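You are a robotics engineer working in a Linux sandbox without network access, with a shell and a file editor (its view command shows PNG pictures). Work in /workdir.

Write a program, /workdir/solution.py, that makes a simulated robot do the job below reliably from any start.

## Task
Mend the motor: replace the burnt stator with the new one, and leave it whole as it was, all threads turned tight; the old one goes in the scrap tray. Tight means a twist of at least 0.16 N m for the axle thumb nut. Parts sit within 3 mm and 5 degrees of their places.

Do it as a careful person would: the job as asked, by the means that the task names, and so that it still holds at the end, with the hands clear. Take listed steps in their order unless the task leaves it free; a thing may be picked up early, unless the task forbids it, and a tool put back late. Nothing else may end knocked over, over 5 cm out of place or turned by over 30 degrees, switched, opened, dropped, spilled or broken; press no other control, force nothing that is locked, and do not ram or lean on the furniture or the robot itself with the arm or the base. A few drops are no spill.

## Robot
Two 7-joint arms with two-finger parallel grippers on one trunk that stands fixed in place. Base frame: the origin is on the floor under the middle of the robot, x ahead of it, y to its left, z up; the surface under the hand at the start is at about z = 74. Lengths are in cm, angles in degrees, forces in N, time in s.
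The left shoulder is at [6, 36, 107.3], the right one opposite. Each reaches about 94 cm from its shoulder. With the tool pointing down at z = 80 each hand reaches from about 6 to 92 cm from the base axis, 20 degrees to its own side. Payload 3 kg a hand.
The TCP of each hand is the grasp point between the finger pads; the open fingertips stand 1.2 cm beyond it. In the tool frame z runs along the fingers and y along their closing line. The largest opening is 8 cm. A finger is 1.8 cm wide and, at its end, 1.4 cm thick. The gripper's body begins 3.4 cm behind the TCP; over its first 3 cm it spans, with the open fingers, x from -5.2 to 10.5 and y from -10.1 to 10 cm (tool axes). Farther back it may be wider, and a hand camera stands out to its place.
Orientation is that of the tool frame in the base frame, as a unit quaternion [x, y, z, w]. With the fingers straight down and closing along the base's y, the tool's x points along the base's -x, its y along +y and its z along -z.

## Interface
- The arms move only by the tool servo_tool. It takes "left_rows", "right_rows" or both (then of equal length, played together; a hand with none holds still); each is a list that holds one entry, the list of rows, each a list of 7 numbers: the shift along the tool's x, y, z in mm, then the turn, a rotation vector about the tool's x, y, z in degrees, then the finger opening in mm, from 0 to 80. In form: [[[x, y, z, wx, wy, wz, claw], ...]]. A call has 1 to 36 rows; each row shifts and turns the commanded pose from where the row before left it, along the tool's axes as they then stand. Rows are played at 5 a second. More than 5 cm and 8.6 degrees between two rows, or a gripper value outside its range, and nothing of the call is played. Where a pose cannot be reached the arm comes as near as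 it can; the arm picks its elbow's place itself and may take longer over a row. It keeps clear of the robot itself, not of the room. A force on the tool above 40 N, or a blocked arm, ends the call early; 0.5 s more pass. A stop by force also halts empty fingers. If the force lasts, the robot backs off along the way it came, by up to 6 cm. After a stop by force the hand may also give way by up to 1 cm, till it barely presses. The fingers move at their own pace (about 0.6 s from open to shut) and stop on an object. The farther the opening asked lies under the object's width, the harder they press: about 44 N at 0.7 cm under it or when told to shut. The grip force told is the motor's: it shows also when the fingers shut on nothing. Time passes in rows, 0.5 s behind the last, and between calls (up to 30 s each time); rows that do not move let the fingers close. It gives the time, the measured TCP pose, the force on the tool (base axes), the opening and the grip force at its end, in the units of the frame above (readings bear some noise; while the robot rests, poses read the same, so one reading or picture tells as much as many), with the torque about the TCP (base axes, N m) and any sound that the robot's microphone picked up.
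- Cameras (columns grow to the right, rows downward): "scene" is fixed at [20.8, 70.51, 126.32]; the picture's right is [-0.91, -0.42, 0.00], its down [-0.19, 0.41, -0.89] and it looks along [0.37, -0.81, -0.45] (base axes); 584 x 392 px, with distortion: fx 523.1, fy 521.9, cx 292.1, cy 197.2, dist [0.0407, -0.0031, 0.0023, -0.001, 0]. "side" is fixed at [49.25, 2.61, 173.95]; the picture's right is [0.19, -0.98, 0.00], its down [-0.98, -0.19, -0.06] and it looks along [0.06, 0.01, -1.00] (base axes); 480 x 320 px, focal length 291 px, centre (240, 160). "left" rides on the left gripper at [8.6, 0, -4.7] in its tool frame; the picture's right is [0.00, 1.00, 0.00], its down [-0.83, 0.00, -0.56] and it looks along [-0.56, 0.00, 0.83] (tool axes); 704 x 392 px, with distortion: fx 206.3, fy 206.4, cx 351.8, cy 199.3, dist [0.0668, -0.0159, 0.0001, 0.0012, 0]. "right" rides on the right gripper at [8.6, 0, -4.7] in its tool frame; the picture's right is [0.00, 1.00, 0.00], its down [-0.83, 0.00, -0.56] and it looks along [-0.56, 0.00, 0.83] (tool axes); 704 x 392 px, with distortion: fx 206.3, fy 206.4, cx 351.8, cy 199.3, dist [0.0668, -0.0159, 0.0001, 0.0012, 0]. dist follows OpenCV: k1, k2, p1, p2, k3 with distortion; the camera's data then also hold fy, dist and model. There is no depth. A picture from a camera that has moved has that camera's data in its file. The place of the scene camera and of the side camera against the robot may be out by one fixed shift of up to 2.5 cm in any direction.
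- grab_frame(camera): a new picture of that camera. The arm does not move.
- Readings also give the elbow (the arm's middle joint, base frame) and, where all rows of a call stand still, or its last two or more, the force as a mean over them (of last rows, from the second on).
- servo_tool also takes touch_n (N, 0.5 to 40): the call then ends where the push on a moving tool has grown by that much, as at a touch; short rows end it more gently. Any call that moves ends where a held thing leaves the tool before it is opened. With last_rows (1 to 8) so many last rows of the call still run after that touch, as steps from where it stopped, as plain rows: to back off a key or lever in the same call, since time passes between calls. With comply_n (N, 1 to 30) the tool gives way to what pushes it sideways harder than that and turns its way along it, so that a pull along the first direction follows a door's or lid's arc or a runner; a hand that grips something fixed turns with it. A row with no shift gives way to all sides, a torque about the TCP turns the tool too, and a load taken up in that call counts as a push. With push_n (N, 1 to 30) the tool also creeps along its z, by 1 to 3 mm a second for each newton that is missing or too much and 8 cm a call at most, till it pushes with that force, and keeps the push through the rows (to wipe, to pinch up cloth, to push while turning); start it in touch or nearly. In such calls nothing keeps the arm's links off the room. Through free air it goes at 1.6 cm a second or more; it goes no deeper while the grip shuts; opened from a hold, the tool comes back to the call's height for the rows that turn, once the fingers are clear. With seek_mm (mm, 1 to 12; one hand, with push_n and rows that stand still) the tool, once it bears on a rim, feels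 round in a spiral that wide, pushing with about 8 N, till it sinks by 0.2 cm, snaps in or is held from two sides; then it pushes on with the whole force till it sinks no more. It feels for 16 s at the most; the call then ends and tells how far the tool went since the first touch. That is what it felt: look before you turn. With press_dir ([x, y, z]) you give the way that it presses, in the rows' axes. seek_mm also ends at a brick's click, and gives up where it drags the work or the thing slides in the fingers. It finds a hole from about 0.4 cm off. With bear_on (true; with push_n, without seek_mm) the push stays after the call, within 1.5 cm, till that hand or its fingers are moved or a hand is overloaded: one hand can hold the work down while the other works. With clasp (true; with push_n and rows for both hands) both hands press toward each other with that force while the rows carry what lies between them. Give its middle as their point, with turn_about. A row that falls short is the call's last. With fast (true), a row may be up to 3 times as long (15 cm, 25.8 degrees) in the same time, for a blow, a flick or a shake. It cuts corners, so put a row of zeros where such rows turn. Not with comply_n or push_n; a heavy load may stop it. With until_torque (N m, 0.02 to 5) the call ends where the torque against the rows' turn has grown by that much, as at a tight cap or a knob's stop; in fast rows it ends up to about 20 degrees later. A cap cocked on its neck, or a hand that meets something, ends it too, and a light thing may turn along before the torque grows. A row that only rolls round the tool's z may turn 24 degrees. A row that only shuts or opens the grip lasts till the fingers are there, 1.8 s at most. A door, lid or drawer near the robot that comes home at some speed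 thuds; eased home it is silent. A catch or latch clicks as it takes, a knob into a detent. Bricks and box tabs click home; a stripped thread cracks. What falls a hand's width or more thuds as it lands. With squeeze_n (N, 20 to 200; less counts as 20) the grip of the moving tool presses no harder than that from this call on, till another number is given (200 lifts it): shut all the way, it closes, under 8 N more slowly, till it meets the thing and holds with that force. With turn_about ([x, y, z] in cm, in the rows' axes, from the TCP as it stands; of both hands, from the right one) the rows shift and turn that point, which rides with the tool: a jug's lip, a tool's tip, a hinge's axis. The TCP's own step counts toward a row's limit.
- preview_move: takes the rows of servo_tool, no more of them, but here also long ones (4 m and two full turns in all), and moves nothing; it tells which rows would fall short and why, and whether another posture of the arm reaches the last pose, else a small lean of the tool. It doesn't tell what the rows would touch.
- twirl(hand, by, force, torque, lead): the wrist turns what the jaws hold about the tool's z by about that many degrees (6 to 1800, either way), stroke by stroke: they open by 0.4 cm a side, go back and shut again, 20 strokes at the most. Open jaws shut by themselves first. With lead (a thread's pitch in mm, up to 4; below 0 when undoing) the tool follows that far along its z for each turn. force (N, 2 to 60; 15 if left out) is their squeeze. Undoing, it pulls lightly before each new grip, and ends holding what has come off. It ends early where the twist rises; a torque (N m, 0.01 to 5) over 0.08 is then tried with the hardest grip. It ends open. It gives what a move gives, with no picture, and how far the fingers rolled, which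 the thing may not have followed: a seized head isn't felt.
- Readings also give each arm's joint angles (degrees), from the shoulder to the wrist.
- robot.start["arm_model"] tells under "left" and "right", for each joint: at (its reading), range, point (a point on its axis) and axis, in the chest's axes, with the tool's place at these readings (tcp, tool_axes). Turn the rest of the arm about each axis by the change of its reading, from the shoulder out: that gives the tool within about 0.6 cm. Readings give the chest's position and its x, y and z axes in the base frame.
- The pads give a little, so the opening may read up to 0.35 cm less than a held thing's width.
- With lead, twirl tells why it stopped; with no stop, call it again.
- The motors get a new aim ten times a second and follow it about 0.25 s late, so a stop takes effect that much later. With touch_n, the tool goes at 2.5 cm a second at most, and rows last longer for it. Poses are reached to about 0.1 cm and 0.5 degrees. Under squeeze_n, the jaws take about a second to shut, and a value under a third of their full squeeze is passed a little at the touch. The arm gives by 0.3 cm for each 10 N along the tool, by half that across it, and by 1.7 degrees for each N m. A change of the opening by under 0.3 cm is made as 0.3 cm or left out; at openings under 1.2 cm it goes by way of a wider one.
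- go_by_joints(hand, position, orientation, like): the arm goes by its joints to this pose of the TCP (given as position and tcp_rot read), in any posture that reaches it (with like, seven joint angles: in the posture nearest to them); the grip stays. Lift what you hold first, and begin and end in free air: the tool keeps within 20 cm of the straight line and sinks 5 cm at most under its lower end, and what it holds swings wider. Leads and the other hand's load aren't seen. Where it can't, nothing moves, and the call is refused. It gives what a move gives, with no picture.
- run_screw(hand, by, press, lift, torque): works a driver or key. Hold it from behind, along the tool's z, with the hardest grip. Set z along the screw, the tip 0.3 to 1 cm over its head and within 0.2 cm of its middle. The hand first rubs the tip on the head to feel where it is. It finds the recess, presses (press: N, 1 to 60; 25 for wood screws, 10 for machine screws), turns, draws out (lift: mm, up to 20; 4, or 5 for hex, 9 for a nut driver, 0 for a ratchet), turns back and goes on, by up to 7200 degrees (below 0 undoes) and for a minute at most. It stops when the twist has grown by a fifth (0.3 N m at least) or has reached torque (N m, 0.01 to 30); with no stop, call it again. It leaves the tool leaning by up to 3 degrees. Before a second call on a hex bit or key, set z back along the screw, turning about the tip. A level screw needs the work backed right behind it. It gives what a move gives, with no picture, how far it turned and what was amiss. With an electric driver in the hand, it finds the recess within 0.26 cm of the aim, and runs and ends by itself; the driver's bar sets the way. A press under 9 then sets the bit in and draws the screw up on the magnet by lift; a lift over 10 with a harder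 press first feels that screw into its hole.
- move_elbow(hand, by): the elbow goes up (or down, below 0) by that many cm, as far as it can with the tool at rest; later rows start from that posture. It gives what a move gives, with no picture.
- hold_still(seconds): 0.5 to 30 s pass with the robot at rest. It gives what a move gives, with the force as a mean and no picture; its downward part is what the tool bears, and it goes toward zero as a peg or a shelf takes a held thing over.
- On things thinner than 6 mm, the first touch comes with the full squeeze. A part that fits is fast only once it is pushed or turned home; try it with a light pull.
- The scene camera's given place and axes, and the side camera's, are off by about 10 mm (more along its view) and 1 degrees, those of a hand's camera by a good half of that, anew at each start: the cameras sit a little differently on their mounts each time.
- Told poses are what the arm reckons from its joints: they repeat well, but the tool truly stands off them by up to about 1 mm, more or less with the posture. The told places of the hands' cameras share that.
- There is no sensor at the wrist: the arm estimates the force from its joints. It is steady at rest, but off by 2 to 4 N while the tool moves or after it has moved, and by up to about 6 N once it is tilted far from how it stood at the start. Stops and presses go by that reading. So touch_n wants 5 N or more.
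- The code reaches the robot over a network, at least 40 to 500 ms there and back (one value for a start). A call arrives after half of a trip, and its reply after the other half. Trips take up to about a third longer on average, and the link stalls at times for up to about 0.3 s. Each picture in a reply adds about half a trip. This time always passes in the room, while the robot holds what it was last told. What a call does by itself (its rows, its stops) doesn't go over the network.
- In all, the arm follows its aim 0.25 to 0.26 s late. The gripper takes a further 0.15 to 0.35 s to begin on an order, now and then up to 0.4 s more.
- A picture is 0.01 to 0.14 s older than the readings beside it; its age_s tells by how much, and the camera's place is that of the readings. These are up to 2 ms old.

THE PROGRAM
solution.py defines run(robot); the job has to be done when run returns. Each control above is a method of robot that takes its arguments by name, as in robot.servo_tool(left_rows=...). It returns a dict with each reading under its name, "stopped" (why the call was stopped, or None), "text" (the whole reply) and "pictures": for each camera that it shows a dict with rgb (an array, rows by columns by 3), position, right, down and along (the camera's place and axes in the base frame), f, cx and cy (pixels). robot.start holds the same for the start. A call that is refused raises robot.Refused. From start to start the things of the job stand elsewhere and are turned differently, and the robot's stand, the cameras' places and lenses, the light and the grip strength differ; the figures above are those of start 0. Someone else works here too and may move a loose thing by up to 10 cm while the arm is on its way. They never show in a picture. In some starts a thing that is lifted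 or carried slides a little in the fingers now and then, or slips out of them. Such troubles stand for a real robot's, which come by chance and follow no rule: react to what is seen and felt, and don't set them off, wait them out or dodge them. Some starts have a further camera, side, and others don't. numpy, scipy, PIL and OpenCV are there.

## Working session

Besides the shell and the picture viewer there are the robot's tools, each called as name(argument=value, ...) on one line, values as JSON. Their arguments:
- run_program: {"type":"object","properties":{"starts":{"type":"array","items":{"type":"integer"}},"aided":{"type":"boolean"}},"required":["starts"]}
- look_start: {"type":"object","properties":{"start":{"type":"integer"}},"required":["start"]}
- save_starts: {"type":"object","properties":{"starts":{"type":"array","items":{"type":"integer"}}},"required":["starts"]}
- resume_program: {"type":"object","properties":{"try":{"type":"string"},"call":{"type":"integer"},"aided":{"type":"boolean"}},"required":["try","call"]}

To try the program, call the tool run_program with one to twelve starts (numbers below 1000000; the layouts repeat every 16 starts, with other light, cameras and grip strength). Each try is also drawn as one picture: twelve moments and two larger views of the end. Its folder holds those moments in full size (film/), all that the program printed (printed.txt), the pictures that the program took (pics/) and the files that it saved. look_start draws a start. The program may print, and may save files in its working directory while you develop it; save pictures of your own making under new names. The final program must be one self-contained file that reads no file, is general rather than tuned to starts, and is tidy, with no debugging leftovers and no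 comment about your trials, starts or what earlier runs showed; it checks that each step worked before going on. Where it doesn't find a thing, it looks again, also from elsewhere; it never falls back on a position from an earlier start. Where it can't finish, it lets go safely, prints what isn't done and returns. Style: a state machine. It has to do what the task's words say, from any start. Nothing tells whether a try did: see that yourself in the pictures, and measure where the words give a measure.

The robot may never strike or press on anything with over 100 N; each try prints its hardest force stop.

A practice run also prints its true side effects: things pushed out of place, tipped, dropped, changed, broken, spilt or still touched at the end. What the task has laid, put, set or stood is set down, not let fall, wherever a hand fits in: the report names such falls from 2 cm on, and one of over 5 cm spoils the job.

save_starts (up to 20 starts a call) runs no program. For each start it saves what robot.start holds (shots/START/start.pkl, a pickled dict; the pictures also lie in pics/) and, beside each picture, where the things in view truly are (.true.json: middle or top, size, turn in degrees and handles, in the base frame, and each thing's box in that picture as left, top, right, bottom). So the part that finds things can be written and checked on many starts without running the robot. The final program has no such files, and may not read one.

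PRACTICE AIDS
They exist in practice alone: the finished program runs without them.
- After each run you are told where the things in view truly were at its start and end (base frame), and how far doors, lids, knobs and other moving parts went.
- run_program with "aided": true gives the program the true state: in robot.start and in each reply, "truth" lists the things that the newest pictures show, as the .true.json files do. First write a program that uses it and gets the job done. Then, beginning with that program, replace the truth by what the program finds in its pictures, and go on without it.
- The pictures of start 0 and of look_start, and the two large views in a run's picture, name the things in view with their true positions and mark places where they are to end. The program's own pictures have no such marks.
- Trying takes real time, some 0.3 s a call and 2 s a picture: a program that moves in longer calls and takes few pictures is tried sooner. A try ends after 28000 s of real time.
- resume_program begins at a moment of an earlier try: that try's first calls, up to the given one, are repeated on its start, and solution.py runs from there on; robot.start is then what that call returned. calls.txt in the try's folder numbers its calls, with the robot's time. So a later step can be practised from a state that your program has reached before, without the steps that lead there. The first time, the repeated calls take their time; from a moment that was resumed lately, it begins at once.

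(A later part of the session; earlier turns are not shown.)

```bash
cd /workdir; ls -la . src dev runs | head -120; cat src/a_base.py src/b_models.py
```

```text
.:
total 44
drwxr-xr-x  9 agent agent 4096 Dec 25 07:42 .
drwxr-xr-x 22 root  root  4096 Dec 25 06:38 ..
drwxr-xr-x  2 agent agent 4096 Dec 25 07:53 dev
drwxr-xr-x  2 agent agent 4096 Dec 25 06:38 pics
drwxr-xr-x 21 agent agent 4096 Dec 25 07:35 runs
drwxr-xr-x 18 agent agent 4096 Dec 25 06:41 shots
-rw-r--r--  1 agent agent 4238 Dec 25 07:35 solution.py
drwxr-xr-x  2 agent agent 4096 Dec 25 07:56 src
drwxr-xr-x  3 agent agent 4096 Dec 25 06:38 start0
drwxr-xr-x  2 agent agent 4096 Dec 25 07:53 tmp

dev:
total 116
drwxr-xr-x 2 agent agent 4096 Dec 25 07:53 .
drwxr-xr-x 9 agent agent 4096 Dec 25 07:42 ..
-rw-r--r-- 1 agent agent 1640 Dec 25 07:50 L.py
-rw-r--r-- 1 agent agent 1162 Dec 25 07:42 c1.py
-rw-r--r-- 1 agent agent  815 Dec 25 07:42 c2.py
-rw-r--r-- 1 agent agent 1928 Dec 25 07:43 c3.py
-rw-r--r-- 1 agent agent 1794 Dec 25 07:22 cam0.py
-rw-r--r-- 1 agent agent 1625 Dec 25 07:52 dims.py
-rw-r--r-- 1 agent agent 1304 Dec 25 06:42 e1.py
-rw-r--r-- 1 agent agent 1078 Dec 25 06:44 e2.py
-rw-r--r-- 1 agent agent 2585 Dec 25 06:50 e3.py
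-rw-r--r-- 1 agent agent 2175 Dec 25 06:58 e4.py
-rw-r--r-- 1 agent agent 1382 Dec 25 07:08 e5.py
-rw-r--r-- 1 agent agent  889 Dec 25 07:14 e6.py
-rw-r--r-- 1 agent agent 2800 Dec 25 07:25 e7.py
-rw-r--r-- 1 agent agent 1167 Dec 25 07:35 e8.py
-rw-r--r-- 1 agent agent 3481 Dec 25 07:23 fit0.py
-rw-r--r-- 1 agent agent 1840 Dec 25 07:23 g1.py
-rw-r--r-- 1 agent agent  901 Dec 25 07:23 g2.py
-rw-r--r-- 1 agent agent 1188 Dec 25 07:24 g3.py
-rw-r--r-- 1 agent agent  967 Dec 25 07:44 g4.py
-rw-r--r-- 1 agent agent 2088 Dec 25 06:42 lib0.py
-rw-r--r-- 1 agent agent 3071 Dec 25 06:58 lib1.py
-rw-r--r-- 1 agent agent 1959 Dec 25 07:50 t1.py
-rw-r--r-- 1 agent agent  391 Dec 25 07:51 t2.py
-rw-r--r-- 1 agent agent 1053 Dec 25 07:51 t3.py
-rw-r--r-- 1 agent agent 1027 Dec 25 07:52 t4.py
-rw-r--r-- 1 agent agent 1879 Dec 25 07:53 t5.py
-rw-r--r-- 1 agent agent  161 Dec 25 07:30 v1.py

runs:
total 84
drwxr-xr-x 21 agent agent 4096 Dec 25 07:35 .
drwxr-xr-x  9 agent agent 4096 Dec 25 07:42 ..
drwxr-xr-x  4 agent agent 4096 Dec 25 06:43 002_start0
drwxr-xr-x  4 agent agent 4096 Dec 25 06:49 003_start0
drwxr-xr-x  4 agent agent 4096 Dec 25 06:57 004_start0
drwxr-xr-x  4 agent agent 4096 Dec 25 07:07 005_start0
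drwxr-xr-x  4 agent agent 4096 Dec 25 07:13 006_start0
drwxr-xr-x  4 agent agent 4096 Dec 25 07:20 007_start0
drwxr-xr-x  4 agent agent 4096 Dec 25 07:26 008_start1
drwxr-xr-x  4 agent agent 4096 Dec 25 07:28 008_start10
drwxr-xr-x  4 agent agent 4096 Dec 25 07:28 008_start12
drwxr-xr-x  4 agent agent 4096 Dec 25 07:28 008_start14
drwxr-xr-x  4 agent agent 4096 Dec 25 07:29 008_start18
drwxr-xr-x  4 agent agent 4096 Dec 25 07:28 008_start20
drwxr-xr-x  4 agent agent 4096 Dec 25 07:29 008_start25
drwxr-xr-x  4 agent agent 4096 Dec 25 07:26 008_start27
drwxr-xr-x  4 agent agent 4096 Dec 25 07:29 008_start3
drwxr-xr-x  4 agent agent 4096 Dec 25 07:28 008_start5
drwxr-xr-x  4 agent agent 4096 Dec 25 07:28 008_start7
drwxr-xr-x  4 agent agent 4096 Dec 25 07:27 008_start8
drwxr-xr-x  4 agent agent 4096 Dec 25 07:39 009_start0

src:
total 48
drwxr-xr-x 2 agent agent  4096 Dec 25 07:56 .
drwxr-xr-x 9 agent agent  4096 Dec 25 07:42 ..
-rw-r--r-- 1 agent agent  3448 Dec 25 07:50 a_base.py
-rw-r--r-- 1 agent agent  6214 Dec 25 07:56 b_models.py
-rw-r--r-- 1 agent agent 11041 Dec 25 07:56 c_vision.py
-rw-r--r-- 1 agent agent  7249 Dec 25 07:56 d_arm.py
-rw-r--r-- 1 agent agent  6491 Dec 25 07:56 e_scene.py
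"""Mend the motor: take it apart, scrap the burnt stator, rebuild it round the new one.

Lengths are in cm and angles in degrees, in the robot's base frame. A hand's pose is
(x, y, z, yaw, lean): the TCP, its turn about the vertical, its lean about the closing line.
"""
from dataclasses import dataclass
from functools import cached_property, lru_cache
from itertools import product

import cv2
import numpy as np
from scipy.spatial.transform import Rotation


class Trouble(Exception):
    """A step did not work out and has to be tried again."""


class Lost(Trouble):
    """The part is no longer between the fingers."""


# ---------------------------------------------------------------- geometry

class Frame:
    """A place and an orientation."""

    def __init__(self, origin, axes):
        self.origin = np.array(origin, float)
        self.axes = np.array(axes, float)

    @classmethod
    def at(cls, x, y, z, yaw=0.0, pitch=0.0):
        return cls((x, y, z), Rotation.from_euler("ZY", (yaw, pitch), degrees=True).as_matrix())

    def __matmul__(self, inner):
        return Frame(self.outward(inner.origin), self.axes @ inner.axes)

    def inverse(self):
        return Frame(self.inward(np.zeros(3)), self.axes.T)

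    def outward(self, points):
        return np.asarray(points) @ self.axes.T + self.origin

    def inward(self, points):
        return (np.asarray(points) - self.origin) @ self.axes

    @property
    def yaw(self):
        return np.degrees(np.arctan2(self.axes[1, 0], self.axes[0, 0]))

    @property
    def tilt(self):
        return np.degrees(np.arccos(np.clip(self.axes[2, 2], -1, 1)))


def turned(rotation_vector):
    return Rotation.from_rotvec(rotation_vector, degrees=True).as_matrix()


def wrap(angle, period=360.0):
    return (angle + period / 2) % period - period / 2


def apart(a, b):
    """Distance between two points, seen from above."""
    return np.hypot(a[0] - b[0], a[1] - b[1])


def ramp(value, low, high):
    return np.clip((value - low) / (high - low), 0, 1)


def arc(radius, height, count, start=0.0, end=360.0):
    """Points on a level arc, and their tangents."""
    angle = np.radians(start + (end - start) * (np.arange(count) + 0.5) / count)
    cos, sin, zero = np.cos(angle), np.sin(angle), np.zeros(count)
    return np.c_[radius * cos, radius * sin, zero + height], np.c_[-sin, cos, zero]


def ring(radius, height, count=16):
    return arc(radius, height, count)[0]


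def sides(corners, spacing, trim=0.0):
    """For each side of an anticlockwise polygon: points on it, its direction, its outward normal."""
    corners = np.array(corners, float)
    for a, b in zip(corners, np.roll(corners, -1, axis=0)):
        length = np.linalg.norm(b - a)
        along = (b - a) / length
        count = max(2, round((length - 2 * trim) / spacing))
        steps = trim + (length - 2 * trim) * (np.arange(count) + 0.5) / count
        yield a + steps[:, None] * along, along, np.array([along[1], -along[0]])


def rectangle(half_x, half_y, x=0.0, y=0.0):
    return [(x + half_x, y - half_y), (x + half_x, y + half_y), (x - half_x, y + half_y), (x - half_x, y - half_y)]


def border(corners, offset, spacing):
    """Points that run round a polygon, so far outside it."""
    return np.vstack([points + offset * out for points, _, out in sides(corners, spacing, max(0.0, -offset))])


def raised(points, height):
    return np.c_[points, np.full(len(points), height)]


# ---------------------------------------------------------------- what the things look like
# Marks are (colour, weight, points): where a thing shows a colour or, weighted below 0, must not.
# Edges carry the way that the colour changes across them, from inside to outside.

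BRIGHTER, DARKER = (0.4, 0.5, 0.1), (-0.4, -0.5, -0.1)
REDDER, LESS_RED = (1.0, -0.5, -0.5), (-1.0, 0.5, 0.5)
LESS_YELLOW, ANY = (-0.6, -0.4, 1.0), (0.0, 0.0, 0.0)

TABLE_ABOUT = 74.0
PLATE = (4.47, 9.47, 0.7)
CLAMP, CLAMP_PLACES = (1.76, 0.66, 3.78), (6.64, -4.43)
AXLE_TOP = 8.9
KEY_YAW = 180.0
PITCH = 0.125
TRAY, TRAY_WALL, TRAY_FLOOR = (5.5, 6.5, 3.0), 0.7, 0.4
LEAFLET_HALF, LEAFLET_LENGTH, LEAFLET_SLOPE = 21.0, 30.0, 61.5
LEAFLET_PRINTS = (
    ((5.85, 3.05), (19.85, 3.05), (19.85, 9.65), (5.85, 9.65)),
    ((-9.4, 6.7), (0.9, 2.55), (4.35, 5.55), (-6.0, 8.8)),
    ((-19.6, 20.15), (-12.75, 17.65), (-10.6, 19.4), (-17.5, 21.55)),
    ((3.2, 19.0), (7.3, 19.0), (7.3, 21.9), (3.2, 21.9)),
)


@dataclass(eq=False)
class Part:
    """A round part of the motor. Its frame lies in the middle of its underside."""
    name: str
    radius: float
    height: float
    width: float            # across the flats
    flats: float            # angle from one flat to the next
    seat: float             # height over the table when fitted
    entry: float            # height over the seat at which its bore has to be in line
    grip: float             # height of the TCP over its underside
    marks: tuple
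    circles: tuple          # (radius, height, which stretch shows, colour change)
    period: float = 0.0     # turn after which it looks the same; 0 where no turn shows
    home_yaw: float = 0.0   # its turn when fitted
    frame: Frame = None     # where it was last seen

    def outline(self, eye):
        return [circle_edge(*circle, eye) for circle in self.circles]


def make_parts():
    stator = dict(radius=2.38, height=1.4, width=4.6, flats=30, seat=4.8, entry=1.2, grip=1.4)
    burnt = Part(
        "burnt stator", **stator,
        marks=(("black", 1.0, ring(1.75, 1.35)), ("black", -0.7, ring(3.3, 0.7)), ("red", -0.5, ring(1.75, 1.4))),
        circles=((2.35, 0.05, "near", BRIGHTER), (2.28, 1.25, "far", BRIGHTER)))
    new = Part(
        "new stator", **stator, period=360,
        marks=(("teal", 0.5, ring(1.13, 1.36)), ("copper", 0.5, ring(1.75, 1.33))),
        circles=((0.923, 1.364, "all", BRIGHTER), (1.344, 1.35, "all", REDDER),
                 (2.19, 1.21, "near", LESS_RED), (2.173, 1.318, "far", LESS_RED)))
    bell = Part(
        "bell", radius=2.9, height=2.3, width=5.6, flats=30, seat=4.75, entry=3.0, grip=1.7, period=60,
        marks=(("red", 0.7, ring(2.5, 2.0)), ("red", 0.3, ring(0.8, 2.3)), ("red", -0.8, ring(3.8, 1.4))),
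        circles=((2.804, 1.42, "near", LESS_RED), (2.717, 1.96, "far", LESS_RED), (2.28, 1.96, "near", REDDER),
                 (1.137, 2.25, "near", DARKER), (0.38, 2.25, "all", REDDER)))
    collar = Part(
        "collar", radius=0.9, height=0.9, width=1.62, flats=45, seat=7.0, entry=2.0, grip=1.4,
        marks=(("yellow", 1.0, ring(0.66, 0.9)), ("yellow", -0.7, ring(1.8, 0.45)), ("teal", -1.0, ring(1.3, 0.9))),
        circles=((0.41, 0.9, "all", BRIGHTER), (0.88, 0.87, "far", LESS_YELLOW), (0.88, 0.04, "near", LESS_YELLOW)))
    nut = Part(
        "thumb nut", radius=1.4, height=1.3, width=2.52, flats=45, seat=7.9, entry=1.0, grip=1.4,
        marks=(("steel", 0.6, ring(0.9, 1.3)), ("black", 0.4, ring(0.2, 1.3, 6)), ("black", -0.5, ring(0.9, 1.3)),
               ("steel", -0.3, ring(2.4, 0.65))),
        circles=((0.418, 1.3, "all", BRIGHTER), (1.365, 1.3, "all", ANY), (1.382, 0.3, "near", ANY)))
    return burnt, new, bell, collar, nut


def circle_edge(radius, height, stretch, change, eye):
    bearing = np.degrees(np.arctan2(eye[1], eye[0]))
    half = np.degrees(np.arccos(min(1.0, radius / max(np.hypot(eye[0], eye[1]), 1e-6))))
    start, end = {"all": (0, 360), "near": (-0.85 * half, 0.85 * half), "far": (half, 360 - half)}[stretch]
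    count = max(2, round((end - start) / 360 * (16 + 20 * radius)))
    return *arc(radius, height, count, bearing + start, bearing + end), change


def box_edges(corners, low, high, change, eye, trim):
    """The outline of a block: the foot of the sides that face the eye, the top of the others."""
    return [(raised(points, low if (eye[:2] - points[0]) @ out > 0 else high),
             np.tile([*along, 0], (len(points), 1)), change)
            for points, along, out in sides(corners, 0.4, trim)]


def plate_outline(eye):
    return box_edges(rectangle(*PLATE[:2]), 0, PLATE[2], BRIGHTER, eye, 0.5)


def stand_outline(eye):
    return plate_outline(eye) + [edge for y in CLAMP_PLACES for edge in box_edges(
        rectangle(*CLAMP[:2], y=y), CLAMP[2], CLAMP[2], DARKER, eye, 0.15)]


def motor_outline(eye):
    circles = ((2.8, 6.1, "near", LESS_RED), (2.8, 6.57, "far", LESS_RED),
               (1.36, 9.2, "all", ANY), (0.42, 9.2, "all", BRIGHTER))
    return stand_outline(eye) + [circle_edge(*circle, eye) for circle in circles]


def tray_outline(eye):
    return box_edges(rectangle(*TRAY[:2]), 0, TRAY[2], LESS_RED, eye, 1.5)


def on_leaflet(points):
    """From places on the leaflet (to the right, up the slope) to its frame, which lies at its foot."""
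    right, up = np.asarray(points, float).T
    slope = np.radians(LEAFLET_SLOPE)
    return np.c_[up * np.cos(slope), -right, up * np.sin(slope)]


PLATE_MARKS = (("blue", 1.0, raised(border(rectangle(*PLATE[:2]), -0.7, 1.5), PLATE[2])),
               ("blue", -1.0, raised(border(rectangle(*PLATE[:2]), 1.0, 1.5), 0.0)))
MOTOR_MARKS = (*((colour, 0.85 * weight, points) for colour, weight, points in PLATE_MARKS),
               ("red", 0.15, ring(2.55, 6.5)))
TRAY_MARKS = (("red", 0.6, raised(border(rectangle(*TRAY[:2]), -0.6, 1.5), TRAY[2])),
              ("red", 0.4, raised(border(rectangle(*TRAY[:2]), -0.6, 1.5), 0.0)),
              ("red", -0.8, raised(border(rectangle(*TRAY[:2]), 1.3, 1.5), TRAY[2] / 2)))
LEAFLET_MARKS = tuple(("ink", weight, on_leaflet(np.vstack([border(p, offset, 1.5) for p in LEAFLET_PRINTS])))
                      for weight, offset in ((1.0, -0.6), (-1.0, 0.8)))
```

```bash
cd /workdir; cat src/c_vision.py
```

```text
# ---------------------------------------------------------------- vision

MOUNT_SPREAD = (0.7, 0.7, 0.7, 0.6, 0.6, 0.6)
FIXED = (0, 0, 0, 0, 0, 0)
SLIDING = (1, 1, 0, 0, 0, 0)
SLIDING_TURNING = (1, 1, 0, 0, 0, 5)
FLOATING = (1, 1, 0.5, 0, 0, 0)
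TUMBLING = (1, 1, 0.5, 10, 10, 0)
ON_AXLE = (0.03, 0.03, 0.5, 0, 0, 0)


class View:
    """A picture of a hand's camera. The mount holds how that camera sits off its told place."""

    def __init__(self, picture, mount, fingers):
        rgb = picture["rgb"].astype(np.float32)
        patch = rgb[20:235:4, 120:584:4].reshape(-1, 3)
        patch = patch[patch.max(axis=1) <= max(245, np.percentile(patch.max(axis=1), 20))]
        level = patch.sum(axis=1)
        self.image = rgb / np.median(patch[level >= np.median(level)], axis=0)
        self.glare = rgb.max(axis=2) > 248
        u, _, v = np.linalg.svd(np.array([picture["right"], picture["down"], picture["along"]], float).T)
        self.told = Frame(picture["position"], u @ v)
        self.focal = np.array([picture["f"], picture.get("fy", picture["f"])])
        self.centre = np.array([picture["cx"], picture["cy"]]) - 0.5
        self.distortion = np.array(picture.get("dist", np.zeros(5)), float)
        self.mount = mount
        self.fingers = fingers

    @property
    def camera(self):
        return self.told @ Frame(self.mount[:3], turned(self.mount[3:]))

    def project(self, points):
        """Pixels of points; those outside the field of view land far off the picture."""
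        local = self.camera.inward(points)
        x, y = (local[..., k] / np.maximum(local[..., 2], 1e-3) for k in (0, 1))
        r2 = np.minimum(x * x + y * y, 4.0)
        k1, k2, p1, p2, k3 = self.distortion
        gain = 1 + r2 * (k1 + r2 * (k2 + r2 * k3))
        bent = np.stack([x * gain + 2 * p1 * x * y + p2 * (r2 + 2 * x * x),
                         y * gain + 2 * p2 * x * y + p1 * (r2 + 2 * y * y)], axis=-1)
        return np.clip(bent * self.focal + self.centre, -5000, 5000)

    @cached_property
    def colours(self):
        """How much each pixel shows each colour (0 to 1), with the table top taken as white."""
        r, g, b = cv2.split(cv2.GaussianBlur(self.image, (0, 0), 0.6) + 0.04)
        red, blue, light = np.log(r / g), np.log(b / g), (r + g + b) / 3 - 0.04
        cold = blue - red
        return {
            "blue": ramp(cold, 0.18, 0.3) * ramp(blue, 0.08, 0.16),
            "red": ramp(red, 0.2, 0.4) * ramp(blue, -0.35, -0.15),
            "teal": ramp(red, -0.08, -0.2) * ramp(blue, 0.18, 0.08),
            "copper": ramp(red, 0.25, 0.45) * ramp(blue, -0.1, -0.3),
            "yellow": ramp(red, 0.42, 0.3) * ramp(blue, -0.15, -0.33),
            "steel": ramp(cold, 0.05, 0.12) * ramp(cold, 0.38, 0.28) * ramp(light, 0.15, 0.3),
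            "black": ramp(light, 0.28, 0.14),
            "ink": ramp(light, 0.48, 0.3),
            "table": np.maximum(ramp(np.hypot(red, blue), 0.11, 0.07) * ramp(light, 0.25, 0.4), self.glare),
            "light": light,
        }

    def clear_of(self, bodies):
        """Which pixels show neither the fingers nor one of these convex bodies."""
        clear = np.ones(self.glare.shape, np.float32)
        for points in (*self.fingers, *bodies):
            points = points[self.camera.inward(points)[:, 2] > 1]
            if len(points) > 2:
                cv2.fillConvexPoly(clear, cv2.convexHull(self.project(points).astype(np.int32)), 0)
        return clear

    def sample(self, colour, points):
        return pick(self.colours[colour], np.atleast_2d(self.project(points)))

    def find_edges(self, points, tangents, changes, radius):
        """The strongest edge across each point of an outline: its pixel, its normal, its weight."""
        pixels = self.project(points)
        along = self.project(points + 0.01 * tangents) - pixels
        along /= np.maximum(np.linalg.norm(along, axis=1, keepdims=True), 1e-9)
        normals = np.c_[-along[:, 1], along[:, 0]]
        scale = max(1.0, radius / 5)
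        image = self.image if scale == 1 else cv2.GaussianBlur(self.image, (0, 0), 0.7 * scale)
        steps = np.arange(-radius / scale - 1, radius / scale + 1.01, 0.25) * scale
        line = pixels[:, None] + steps[:, None] * normals[:, None]
        profile = sum(pick(image, line + k * along[:, None], cv2.INTER_CUBIC) for k in (-1, 0, 1)) / 3
        slope, steps = profile[:, 6:] - profile[:, :-6], steps[3:-3]
        strength = np.where(changes.any(axis=1)[:, None], (slope * changes[:, None]).sum(axis=2),
                            np.linalg.norm(slope, axis=2) / np.sqrt(3))
        best = np.clip((strength * (1 - 0.3 * (steps / radius) ** 2)).argmax(axis=1), 1, len(steps) - 2)
        before, peak, after = (strength[np.arange(len(best)), best + k] for k in (-1, 0, 1))
        summit = np.clip((before - after) / np.minimum(before - 2 * peak + after, -1e-9), -4, 4) / 8
        offset = steps[best] + summit * scale
        inside = ((pixels > 4) & (pixels < np.array(self.glare.shape[::-1]) - 5)).all(axis=1)
        weight = ramp(peak, 0.015, 0.1) * (np.abs(offset) < radius) * inside
        return pixels + offset[:, None] * normals, normals, weight, inside


def pick(image, pixels, method=cv2.INTER_LINEAR):
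    pixels = pixels.astype(np.float32)
    grid = pixels.reshape(len(pixels), -1, 2)
    values = cv2.remap(image.astype(np.float32, copy=False), grid, None, method)
    return values.reshape(pixels.shape[:-1] + image.shape[2:])


def match(views, marks, frame):
    return np.mean([sum(weight * view.sample(colour, frame.outward(points)).mean()
                        for colour, weight, points in marks) for view in views])


def search(views, marks, middle, reach, step, yaws=(0.0,), hidden=(), count=1):
    """The places on a level grid round `middle` where the marks match best: (score, frame)."""
    cells = round(reach / step)
    rim = int(max(np.hypot(*points[:, :2].T).max() for _, _, points in marks) / step) + 2
    axis = np.arange(-cells - rim, cells + rim + 1) * step
    grid = np.stack(np.meshgrid(axis, axis, [0.0], indexing="ij"), axis=-1)[:, :, 0] + middle
    masks = [view.clear_of(hidden) for view in views]
    rise = step if step > 0.4 else 0.05

    @lru_cache(None)
    def pixels(level):
        return [view.project(grid + (0, 0, level * rise)) for view in views]

    @lru_cache(None)
    def layer(colour, level):
        seen = sum(pick(mask, at) for mask, at in zip(masks, pixels(level)))
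        shown = sum(pick(view.colours[colour] * mask, at) for view, mask, at in zip(views, masks, pixels(level)))
        return shown / np.maximum(seen, (len(views) + 1) / 2)

    size = 2 * cells + 1
    best, best_yaw = np.full((size, size), -1.0), np.zeros((size, size))
    for yaw in yaws:
        score = np.zeros((size, size), np.float32)
        for colour, weight, points in marks:
            for i, j, level in np.round(Frame.at(0, 0, 0, yaw).outward(points) / (step, step, rise)).astype(int):
                score += weight / len(points) * layer(colour, level)[rim + i:rim + i + size, rim + j:rim + j + size]
        best_yaw[score > best] = yaw
        best = np.maximum(best, score)
    found = []
    for _ in range(count):
        i, j = np.unravel_index(best.argmax(), best.shape)
        found.append((best[i, j], Frame.at(*grid[rim + i, rim + j], best_yaw[i, j])))
        cv2.circle(best, (int(j), int(i)), max(2, rim // 2), -1.0, -1)
    return found


def fit(views, outline, frame, spread, radii, mount_spread=FIXED):
    """Move a frame, and the mount that the views share, till the outline lies on the pictures' edges.

    The spreads tell how far each may be out, in shift and turn. Gives the frame and the share of
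    the outline that has found its edge.
    """
    spreads = np.array([*spread, *mount_spread], float)
    free, mount = spreads > 0, views[0].mount
    moved = np.zeros(6)

    def misses(view, points, pixels, normals):
        return ((view.project(points) - pixels) * normals).sum(axis=1)

    for radius in radii:
        found = []
        for view in views:
            edges = outline(frame.inward(view.camera.origin))
            local, tangents = (np.vstack([edge[k] for edge in edges]) for k in (0, 1))
            changes = np.vstack([np.tile(edge[2], (len(edge[0]), 1)) for edge in edges])
            found.append((view, local, *view.find_edges(
                frame.outward(local), tangents @ frame.axes.T, changes, radius)))
        for _ in range(3 if free.any() else 0):
            stiffness = np.diag((0.25 * radius / spreads[free]) ** 2)
            pull = stiffness @ np.r_[moved, mount][free]
            for view, local, pixels, normals, weight, _ in found:
                points, camera = frame.outward(local), view.camera
                miss = misses(view, points, pixels, normals)
                slope = np.stack([misses(view, points + 1e-3 * e, pixels, normals) - miss for e in np.eye(3)], 1) * 1e3
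                rows = np.c_[slope, np.radians(np.cross(points - frame.origin, slope)), -slope @ camera.axes,
                             -np.radians(np.cross(points - camera.origin, slope)) @ camera.axes][:, free]
                weight = weight / (1 + (miss / (0.2 * radius)) ** 2)
                stiffness = stiffness + rows.T @ (rows * weight[:, None])
                pull = pull + rows.T @ (weight * miss)
            change = np.zeros(12)
            change[free] = -np.linalg.solve(stiffness, pull)
            frame = Frame(frame.origin + change[:3], turned(change[3:6]) @ frame.axes)
            moved += change[:6]
            mount += change[6:]
    hits = sum(((np.abs(misses(view, frame.outward(local), pixels, normals)) < 0.9) & (weight > 0.1)).sum()
               for view, local, pixels, normals, weight, _ in found)
    return frame, hits / max(20, sum(inside.sum() for *_, inside in found))


def round_profile(view, colour, frame, radii, height):
    """A colour, degree by degree round a frame's axis."""
    return np.mean([view.sample(colour, frame.outward(arc(r, height, 360, -0.5, 359.5)[0])) for r in radii], axis=0)


def phase(profile, count):
    """The angle of the first of `count` evenly spaced peaks."""
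    return np.degrees(np.angle(profile @ np.exp(1j * count * np.radians(np.arange(360))))) / count


def with_turn(view, part, frame):
    """The frame turned onto the bell's spokes, or onto the stator's marked tooth; None without a mark."""
    turn = 0.0
    if part.period == 60:
        turn = phase(round_profile(view, "red", frame, (1.5, 1.7, 1.9, 2.1), 1.9), 6)
    elif part.period == 360:
        radii = (1.4, 1.55, 1.7, 1.85, 2.0)
        yellow = round_profile(view, "yellow", frame, radii, 1.42)
        yellow = np.mean([np.roll(yellow, k) for k in range(-3, 4)], axis=0)
        if yellow.max() < 0.35:
            return None
        mark = yellow.argmax()
        tooth = phase(-np.minimum(round_profile(view, "light", frame, radii, 1.3), 0.5), 12) + 15
        turn = mark + wrap(tooth - mark, 30)
    return frame @ Frame.at(0, 0, 0, turn)
```

```bash
cd /workdir; cat src/d_arm.py src/e_scene.py
```

```text
# ---------------------------------------------------------------- the arms

DOWN = Frame((0, 0, 0), np.diag([-1.0, 1.0, -1.0]))
UP = np.array([0, 0, 1.0, 0, 0])
FINGERTIP = 1.27
WRIST_BACK, WRIST_SIDE, ARM_LENGTH = 20.7, 8.8, 71.9
# Boxes in the tool frame, as (x, y, z) spans; a finger's y counts from the face of its pad.
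FINGER = (((-0.9, 0.9), (0.0, 1.45), (-0.9, FINGERTIP)), ((-0.9, 0.9), (0.3, 2.0), (-1.6, -0.9)),
          ((-0.9, 0.9), (0.8, 2.7), (-3.4, -1.6)))
HAND = (((-2.0, 2.0), (-9.7, 9.7), (-5.8, -3.35)), ((-3.0, 3.0), (-10.2, 10.2), (-10.0, -5.8)),
        ((-5.2, -2.5), (-1.9, 1.9), (-9.0, -4.4)), ((8.2, 10.3), (-1.6, 1.6), (-5.8, -4.8)),
        ((6.8, 11.2), (-1.6, 1.6), (-9.0, -5.8)), ((-4.4, 4.4), (-10.0, 10.0), (-15.0, -11.0)))


def tool_frame(pose):
    return Frame.at(*pose) @ DOWN


def skin(boxes):
    """Points all over the faces of boxes."""
    points = []
    for spans in boxes:
        axes = [np.linspace(low, high, int(np.ceil((high - low) / 0.8)) + 1) for low, high in spans]
        grid = np.stack(np.meshgrid(*axes, indexing="ij"), axis=-1).reshape(-1, 3)
        points.append(grid[(np.isclose(grid, grid.min(axis=0)) | np.isclose(grid, grid.max(axis=0))).any(axis=1)])
    return np.vstack(points)


FINGER_SKIN, HAND_SKIN = skin(FINGER), skin(HAND)


def finger_skins(opening):
    return [(FINGER_SKIN + (0, opening / 2, 0)) * (1, side, 1) for side in (1, -1)]


class Arm:
    """One arm with its hand and camera. It keeps track of the pose that the rows have commanded."""

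    def __init__(self, robot, side):
        self.robot, self.side = robot, side
        self.outwards = 1 if side == "left" else -1
        self.reading = robot.start
        model = robot.start["arm_model"][side]
        self.shoulder = np.add(robot.start["chest position"], model["point"][1])
        self.roll_range = model["range"][6]
        self.roll_sense = np.sign(model["axis"][6][2])
        self.aim = self.tool
        self.pose = np.array([*self.aim.origin, (self.aim @ DOWN).yaw, 0.0])
        self.roll_zero = self.read("joint angles")[6] - self.roll_sense * (self.pose[3] - self.bearing(self.pose))
        self.opening = min(self.gap, 8.0)
        self.mount = np.zeros(6)
        self.calibrated = False
        self.held = None        # the frame of the part in the hand, in the tool frame

    def read(self, name):
        return self.reading[f"{self.side}_{name}"]

    @property
    def tool(self):
        return Frame(self.read("position"), Rotation.from_quat(self.read("tcp_rot")).as_matrix())

    @property
    def gap(self):
        return self.read("finger_gap")

    def bearing(self, place):
        return np.degrees(np.arctan2(place[1] - self.shoulder[1], place[0] - self.shoulder[0]))

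    def roll_at(self, pose):
        return self.roll_zero + self.roll_sense * (pose[3] - self.bearing(pose))

    def reaches(self, pose, margin=1.0):
        tool = tool_frame(pose)
        along = tool.axes[:, 2]
        out = tool.origin - WRIST_BACK * along - self.shoulder
        across = out - (out @ along) * along
        stretch = np.linalg.norm(out - WRIST_SIDE * across / np.linalg.norm(across))
        low, high = self.roll_range
        return 25 < stretch < ARM_LENGTH - margin and low + 12 < self.roll_at(pose) < high - 12

    def look(self):
        picture = self.robot.grab_frame(camera=self.side)["pictures"][self.side]
        return View(picture, self.mount, [self.tool.outward(points) for points in finger_skins(self.gap)])

    def rows_through(self, poses):
        rows = []
        for pose in poses:
            step = self.aim.inverse() @ tool_frame(pose)
            shift = np.round(step.origin * 10, 1)
            turn = np.round(Rotation.from_matrix(step.axes).as_rotvec(degrees=True), 1)
            if abs(turn[2]) > 8.2:
                turn[:2] = 0
            self.aim = self.aim @ Frame(shift / 10, turned(turn))
            self.pose = np.array(pose, float)
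            rows.append([*shift.tolist(), *turn.tolist(), 10.0 * self.opening])
        return rows

    def rows_to(self, pose, step=3.5):
        change = np.asarray(pose, float) - self.pose
        count = int(max(np.linalg.norm(change[:3]) / step, np.linalg.norm(change[3:]) / 7.5) + 0.999) or 1
        return self.rows_through([self.pose + change * k / count for k in range(1, count + 1)])

    def rows_round(self, pivot, turn, rise=0.0):
        """Rows that roll the upright hand about a vertical line."""
        count = int(np.ceil(abs(turn) / 22.5))
        start, arm = self.pose, self.pose[:2] - pivot[:2]
        return self.rows_through([
            (*(pivot[:2] + turned((0, 0, turn * share))[:2, :2] @ arm), start[2] + rise * share,
             start[3] + turn * share, 0.0) for share in np.arange(1, count + 1) / count])

    def rows_grip(self, opening):
        self.opening = float(np.clip(opening, 0, 8))
        return self.rows_rest(1)

    def rows_rest(self, count):
        return [[0.0] * 6 + [10.0 * self.opening]] * count

    def send(self, rows, bearing=False, **options):
        """Play rows; False if they were stopped. `bearing`: the hand ends in touch with something fixed."""
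        for first in range(0, len(rows), 36):
            self.reading = self.robot.servo_tool(**{f"{self.side}_rows": [rows[first:first + 36]]}, **options)
            if self.reading["stopped"]:
                self.take_reading_as_aim()
                if "left the tool" in self.reading["stopped"]:
                    raise Lost("it slipped from the fingers")
                return False
        if not bearing:
            error = self.aim.inverse() @ self.tool
            if np.linalg.norm(error.origin) > 0.6:
                self.take_reading_as_aim()
                raise Trouble("the arm fell short of its pose")
            self.aim = self.aim @ Frame(error.origin / 2, turned(Rotation.from_matrix(error.axes).as_rotvec(True) / 2))
        return True

    def take_reading_as_aim(self):
        self.aim = self.tool
        yaw, lean, _ = Rotation.from_matrix((self.aim @ DOWN).axes).as_euler("ZYX", degrees=True)
        about = self.bearing(self.aim.origin) + self.roll_sense * (self.read("joint angles")[6] - self.roll_zero)
        self.pose = np.array([*self.aim.origin, about + wrap(yaw - about), lean])

    def move(self, pose, step=3.5):
        if not self.send(self.rows_to(pose, step) + self.rows_rest(1)):
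            raise Trouble("the hand met something on its way")

    def settle(self, pose):
        """Go to a pose as exactly as the arm can."""
        for _ in range(4):
            self.move(pose, 1.0)
            if apart(self.tool.origin, pose) < 0.035:
                return

    def feel(self, pose, force, step=0.4, bearing=False):
        """Go slowly to a pose; False if the hand is held up twice on the way."""
        return any(self.send(self.rows_to(pose, step), bearing, touch_n=force) for _ in range(2))

    def grip(self, opening, bearing=False):
        self.send(self.rows_grip(opening), bearing)

    def twirl(self, **options):
        self.reading = self.robot.twirl(hand=self.side, **options)
        self.take_reading_as_aim()
        self.opening = min(self.gap, 8.0)
        return self.reading["stopped"] or ""


# ---------------------------------------------------------------- the bench

class Solid:
    """A block, given by its middle and half sizes; with `rounding`, its upright edges are rounded."""

    def __init__(self, frame, middle, half, rounding=0.0):
        self.frame = frame @ Frame.at(*middle)
        self.half, self.rounding = np.array(half, float), rounding
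        self.top = self.frame.origin[2] + np.abs(self.frame.axes[2]) @ self.half

    @classmethod
    def cylinder(cls, frame, radius, low, high):
        return cls(frame, (0, 0, (low + high) / 2), (radius, radius, (high - low) / 2), radius)

    def distance(self, points):
        over = np.abs(self.frame.inward(points)) - self.half
        flat = over[:, :2] + self.rounding
        side = np.hypot(*np.maximum(flat, 0).T) + np.minimum(flat.max(axis=1), 0) - self.rounding
        return np.hypot(np.maximum(side, 0), np.maximum(over[:, 2], 0)) + np.minimum(np.maximum(side, over[:, 2]), 0)


class Bench:
    """Where the things on the table are, and how much room they leave."""

    def __init__(self):
        self.stand = self.tray = self.leaflet = None
        self.parts = make_parts()
        self.overviews = []

    @property
    def table(self):
        return self.stand.origin[2]

    def on_axle(self, height, yaw=0.0):
        return Frame.at(*self.stand.origin[:2], self.table + height, yaw)

    def is_on_axle(self, part):
        return part.frame is not None and apart(part.frame.origin, self.stand.origin) < 0.5

    def in_tray(self, place, margin=0.0):
        return (np.abs(self.tray.inward(place)[:2]) < np.array(TRAY[:2]) - margin).all()

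    def floor(self, place):
        """The height of the level surface under a place."""
        if (np.abs(self.stand.inward(place)[:2]) < PLATE[:2]).all():
            return self.table + PLATE[2]
        return self.table + (TRAY_FLOOR if self.in_tray(place) else 0.0)

    def hidden(self):
        """The leaflet, whose pictures must not be taken for parts."""
        if self.leaflet is None:
            return []
        face = list(product(np.linspace(-LEAFLET_HALF, LEAFLET_HALF, 22), np.linspace(0.8, LEAFLET_LENGTH, 16)))
        return [self.leaflet.outward(on_leaflet(face))]

    def solids(self, but=None):
        stand, (x, y, z), wall = self.stand, TRAY, TRAY_WALL / 2
        solids = [Solid(stand, (0, 0, PLATE[2] / 2), (*PLATE[:2], PLATE[2] / 2)),
                  Solid(stand, (0, 1.6, 2.0), (1.3, 7.8, 2.0)),
                  *(Solid(stand, (0, place, CLAMP[2] / 2), (*CLAMP[:2], CLAMP[2] / 2)) for place in CLAMP_PLACES),
                  Solid.cylinder(stand, 2.5, 3.6, 4.8), Solid.cylinder(stand, 0.9, 4.8, 6.0),
                  Solid.cylinder(stand, 0.45, 6.0, AXLE_TOP)]
        for side in (1, -1):
            solids += [Solid(self.tray, (side * (x - wall), 0, z / 2), (wall, y, z / 2)),
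                       Solid(self.tray, (0, side * (y - wall), z / 2), (x, wall, z / 2))]
        if self.leaflet is not None:
            board = self.leaflet @ Frame.at(0, 0, 0, 0, 90 - LEAFLET_SLOPE)
            solids.append(Solid(board, (6, 0, LEAFLET_LENGTH / 2), (6.2, LEAFLET_HALF + 0.3, LEAFLET_LENGTH / 2)))
        return solids + [Solid.cylinder(part.frame, part.radius, 0, part.height)
                         for part in self.parts if part is not but and part.frame is not None]

    def room(self, solids, pose, opening, load=np.zeros((0, 3))):
        """How far the hand and its load keep from the solids, up to 3 cm. Floors under the fingers do not count."""
        tool = tool_frame(pose)
        body = tool.outward(HAND_SKIN)
        points = np.vstack([body, tool.outward(np.vstack([*finger_skins(opening), load]))])
        lowest = points[len(body):, 2].min()
        room = min(3.0, body[:, 2].min() - self.table)
        for solid in solids:
            near = points if solid.top > lowest - 0.02 or lowest > self.table + 3.5 else body
            near = near[near[:, 2] < solid.top + room]
            if len(near):
                room = min(room, solid.distance(near).min())
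        return room

    def is_bare_table(self, places, radius):
        """For each place, whether the overviews show nothing but table top round it."""
        points = places[:, None] + np.vstack([ring(radius, 0), ring(radius / 2, 0, 8)])
        shown = [pick(view.colours["table"] * view.clear_of(self.hidden()), view.project(points))
                 for view in self.overviews]
        return (np.max(shown, axis=0) > 0.5).mean(axis=1) > 0.9

    def confirm(self, part, views, guess, spread):
        """Lay a part's outline on the pictures near a guess: (how sure, its frame), or (0, None)."""
        frame, share = fit(views, part.outline, guess, spread, (7, 4, 2.5, 1.5))
        colour = match(views, part.marks, frame)
        frame = with_turn(views[0], part, frame) if share > 0.4 and colour > 0.45 else None
        return (0.0, None) if frame is None else (share + colour, frame)

    def spot(self, part, views, middle, reach):
        """The frame of a part that lies flat, or sits on the axle, within reach of a place; else None."""
        yaw = 0.0 if part.frame is None else part.frame.yaw
        guesses = []
        for floor in self.table + np.array([0.0, TRAY_FLOOR, PLATE[2]]):
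            for score, frame in search(views, part.marks, np.array([*middle[:2], floor]), reach, 0.2, (yaw,),
                                       self.hidden(), 3):
                if score > 0.35 and abs(self.floor(frame.origin) - floor) < 0.05:
                    guesses.append((frame, SLIDING))
        if apart(middle, self.stand.origin) < reach:
            heights = [self.on_axle(height, yaw) for height in np.arange(part.seat, AXLE_TOP + 0.1, 0.1)]
            guesses.append((max(heights, key=lambda frame: match(views, part.marks, frame)), ON_AXLE))
        results = [self.confirm(part, views, *guess) for guess in guesses]
        return max(results, key=lambda result: result[0], default=(0.0, None))[1]

    def spot_tray(self, views, middle, reach):
        """Look for the tray near a place, and keep its frame if it is there."""
        (score, guess), = search(views, TRAY_MARKS, np.array([*middle[:2], self.table]), reach, 0.5,
                                 range(-90, 90, 5), self.hidden())
        frame, share = fit(views, tray_outline, guess, SLIDING_TURNING, (10, 6, 3))
        if score > 0.4:
            self.tray = frame if share > 0.3 else guess
        return score > 0.4
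```

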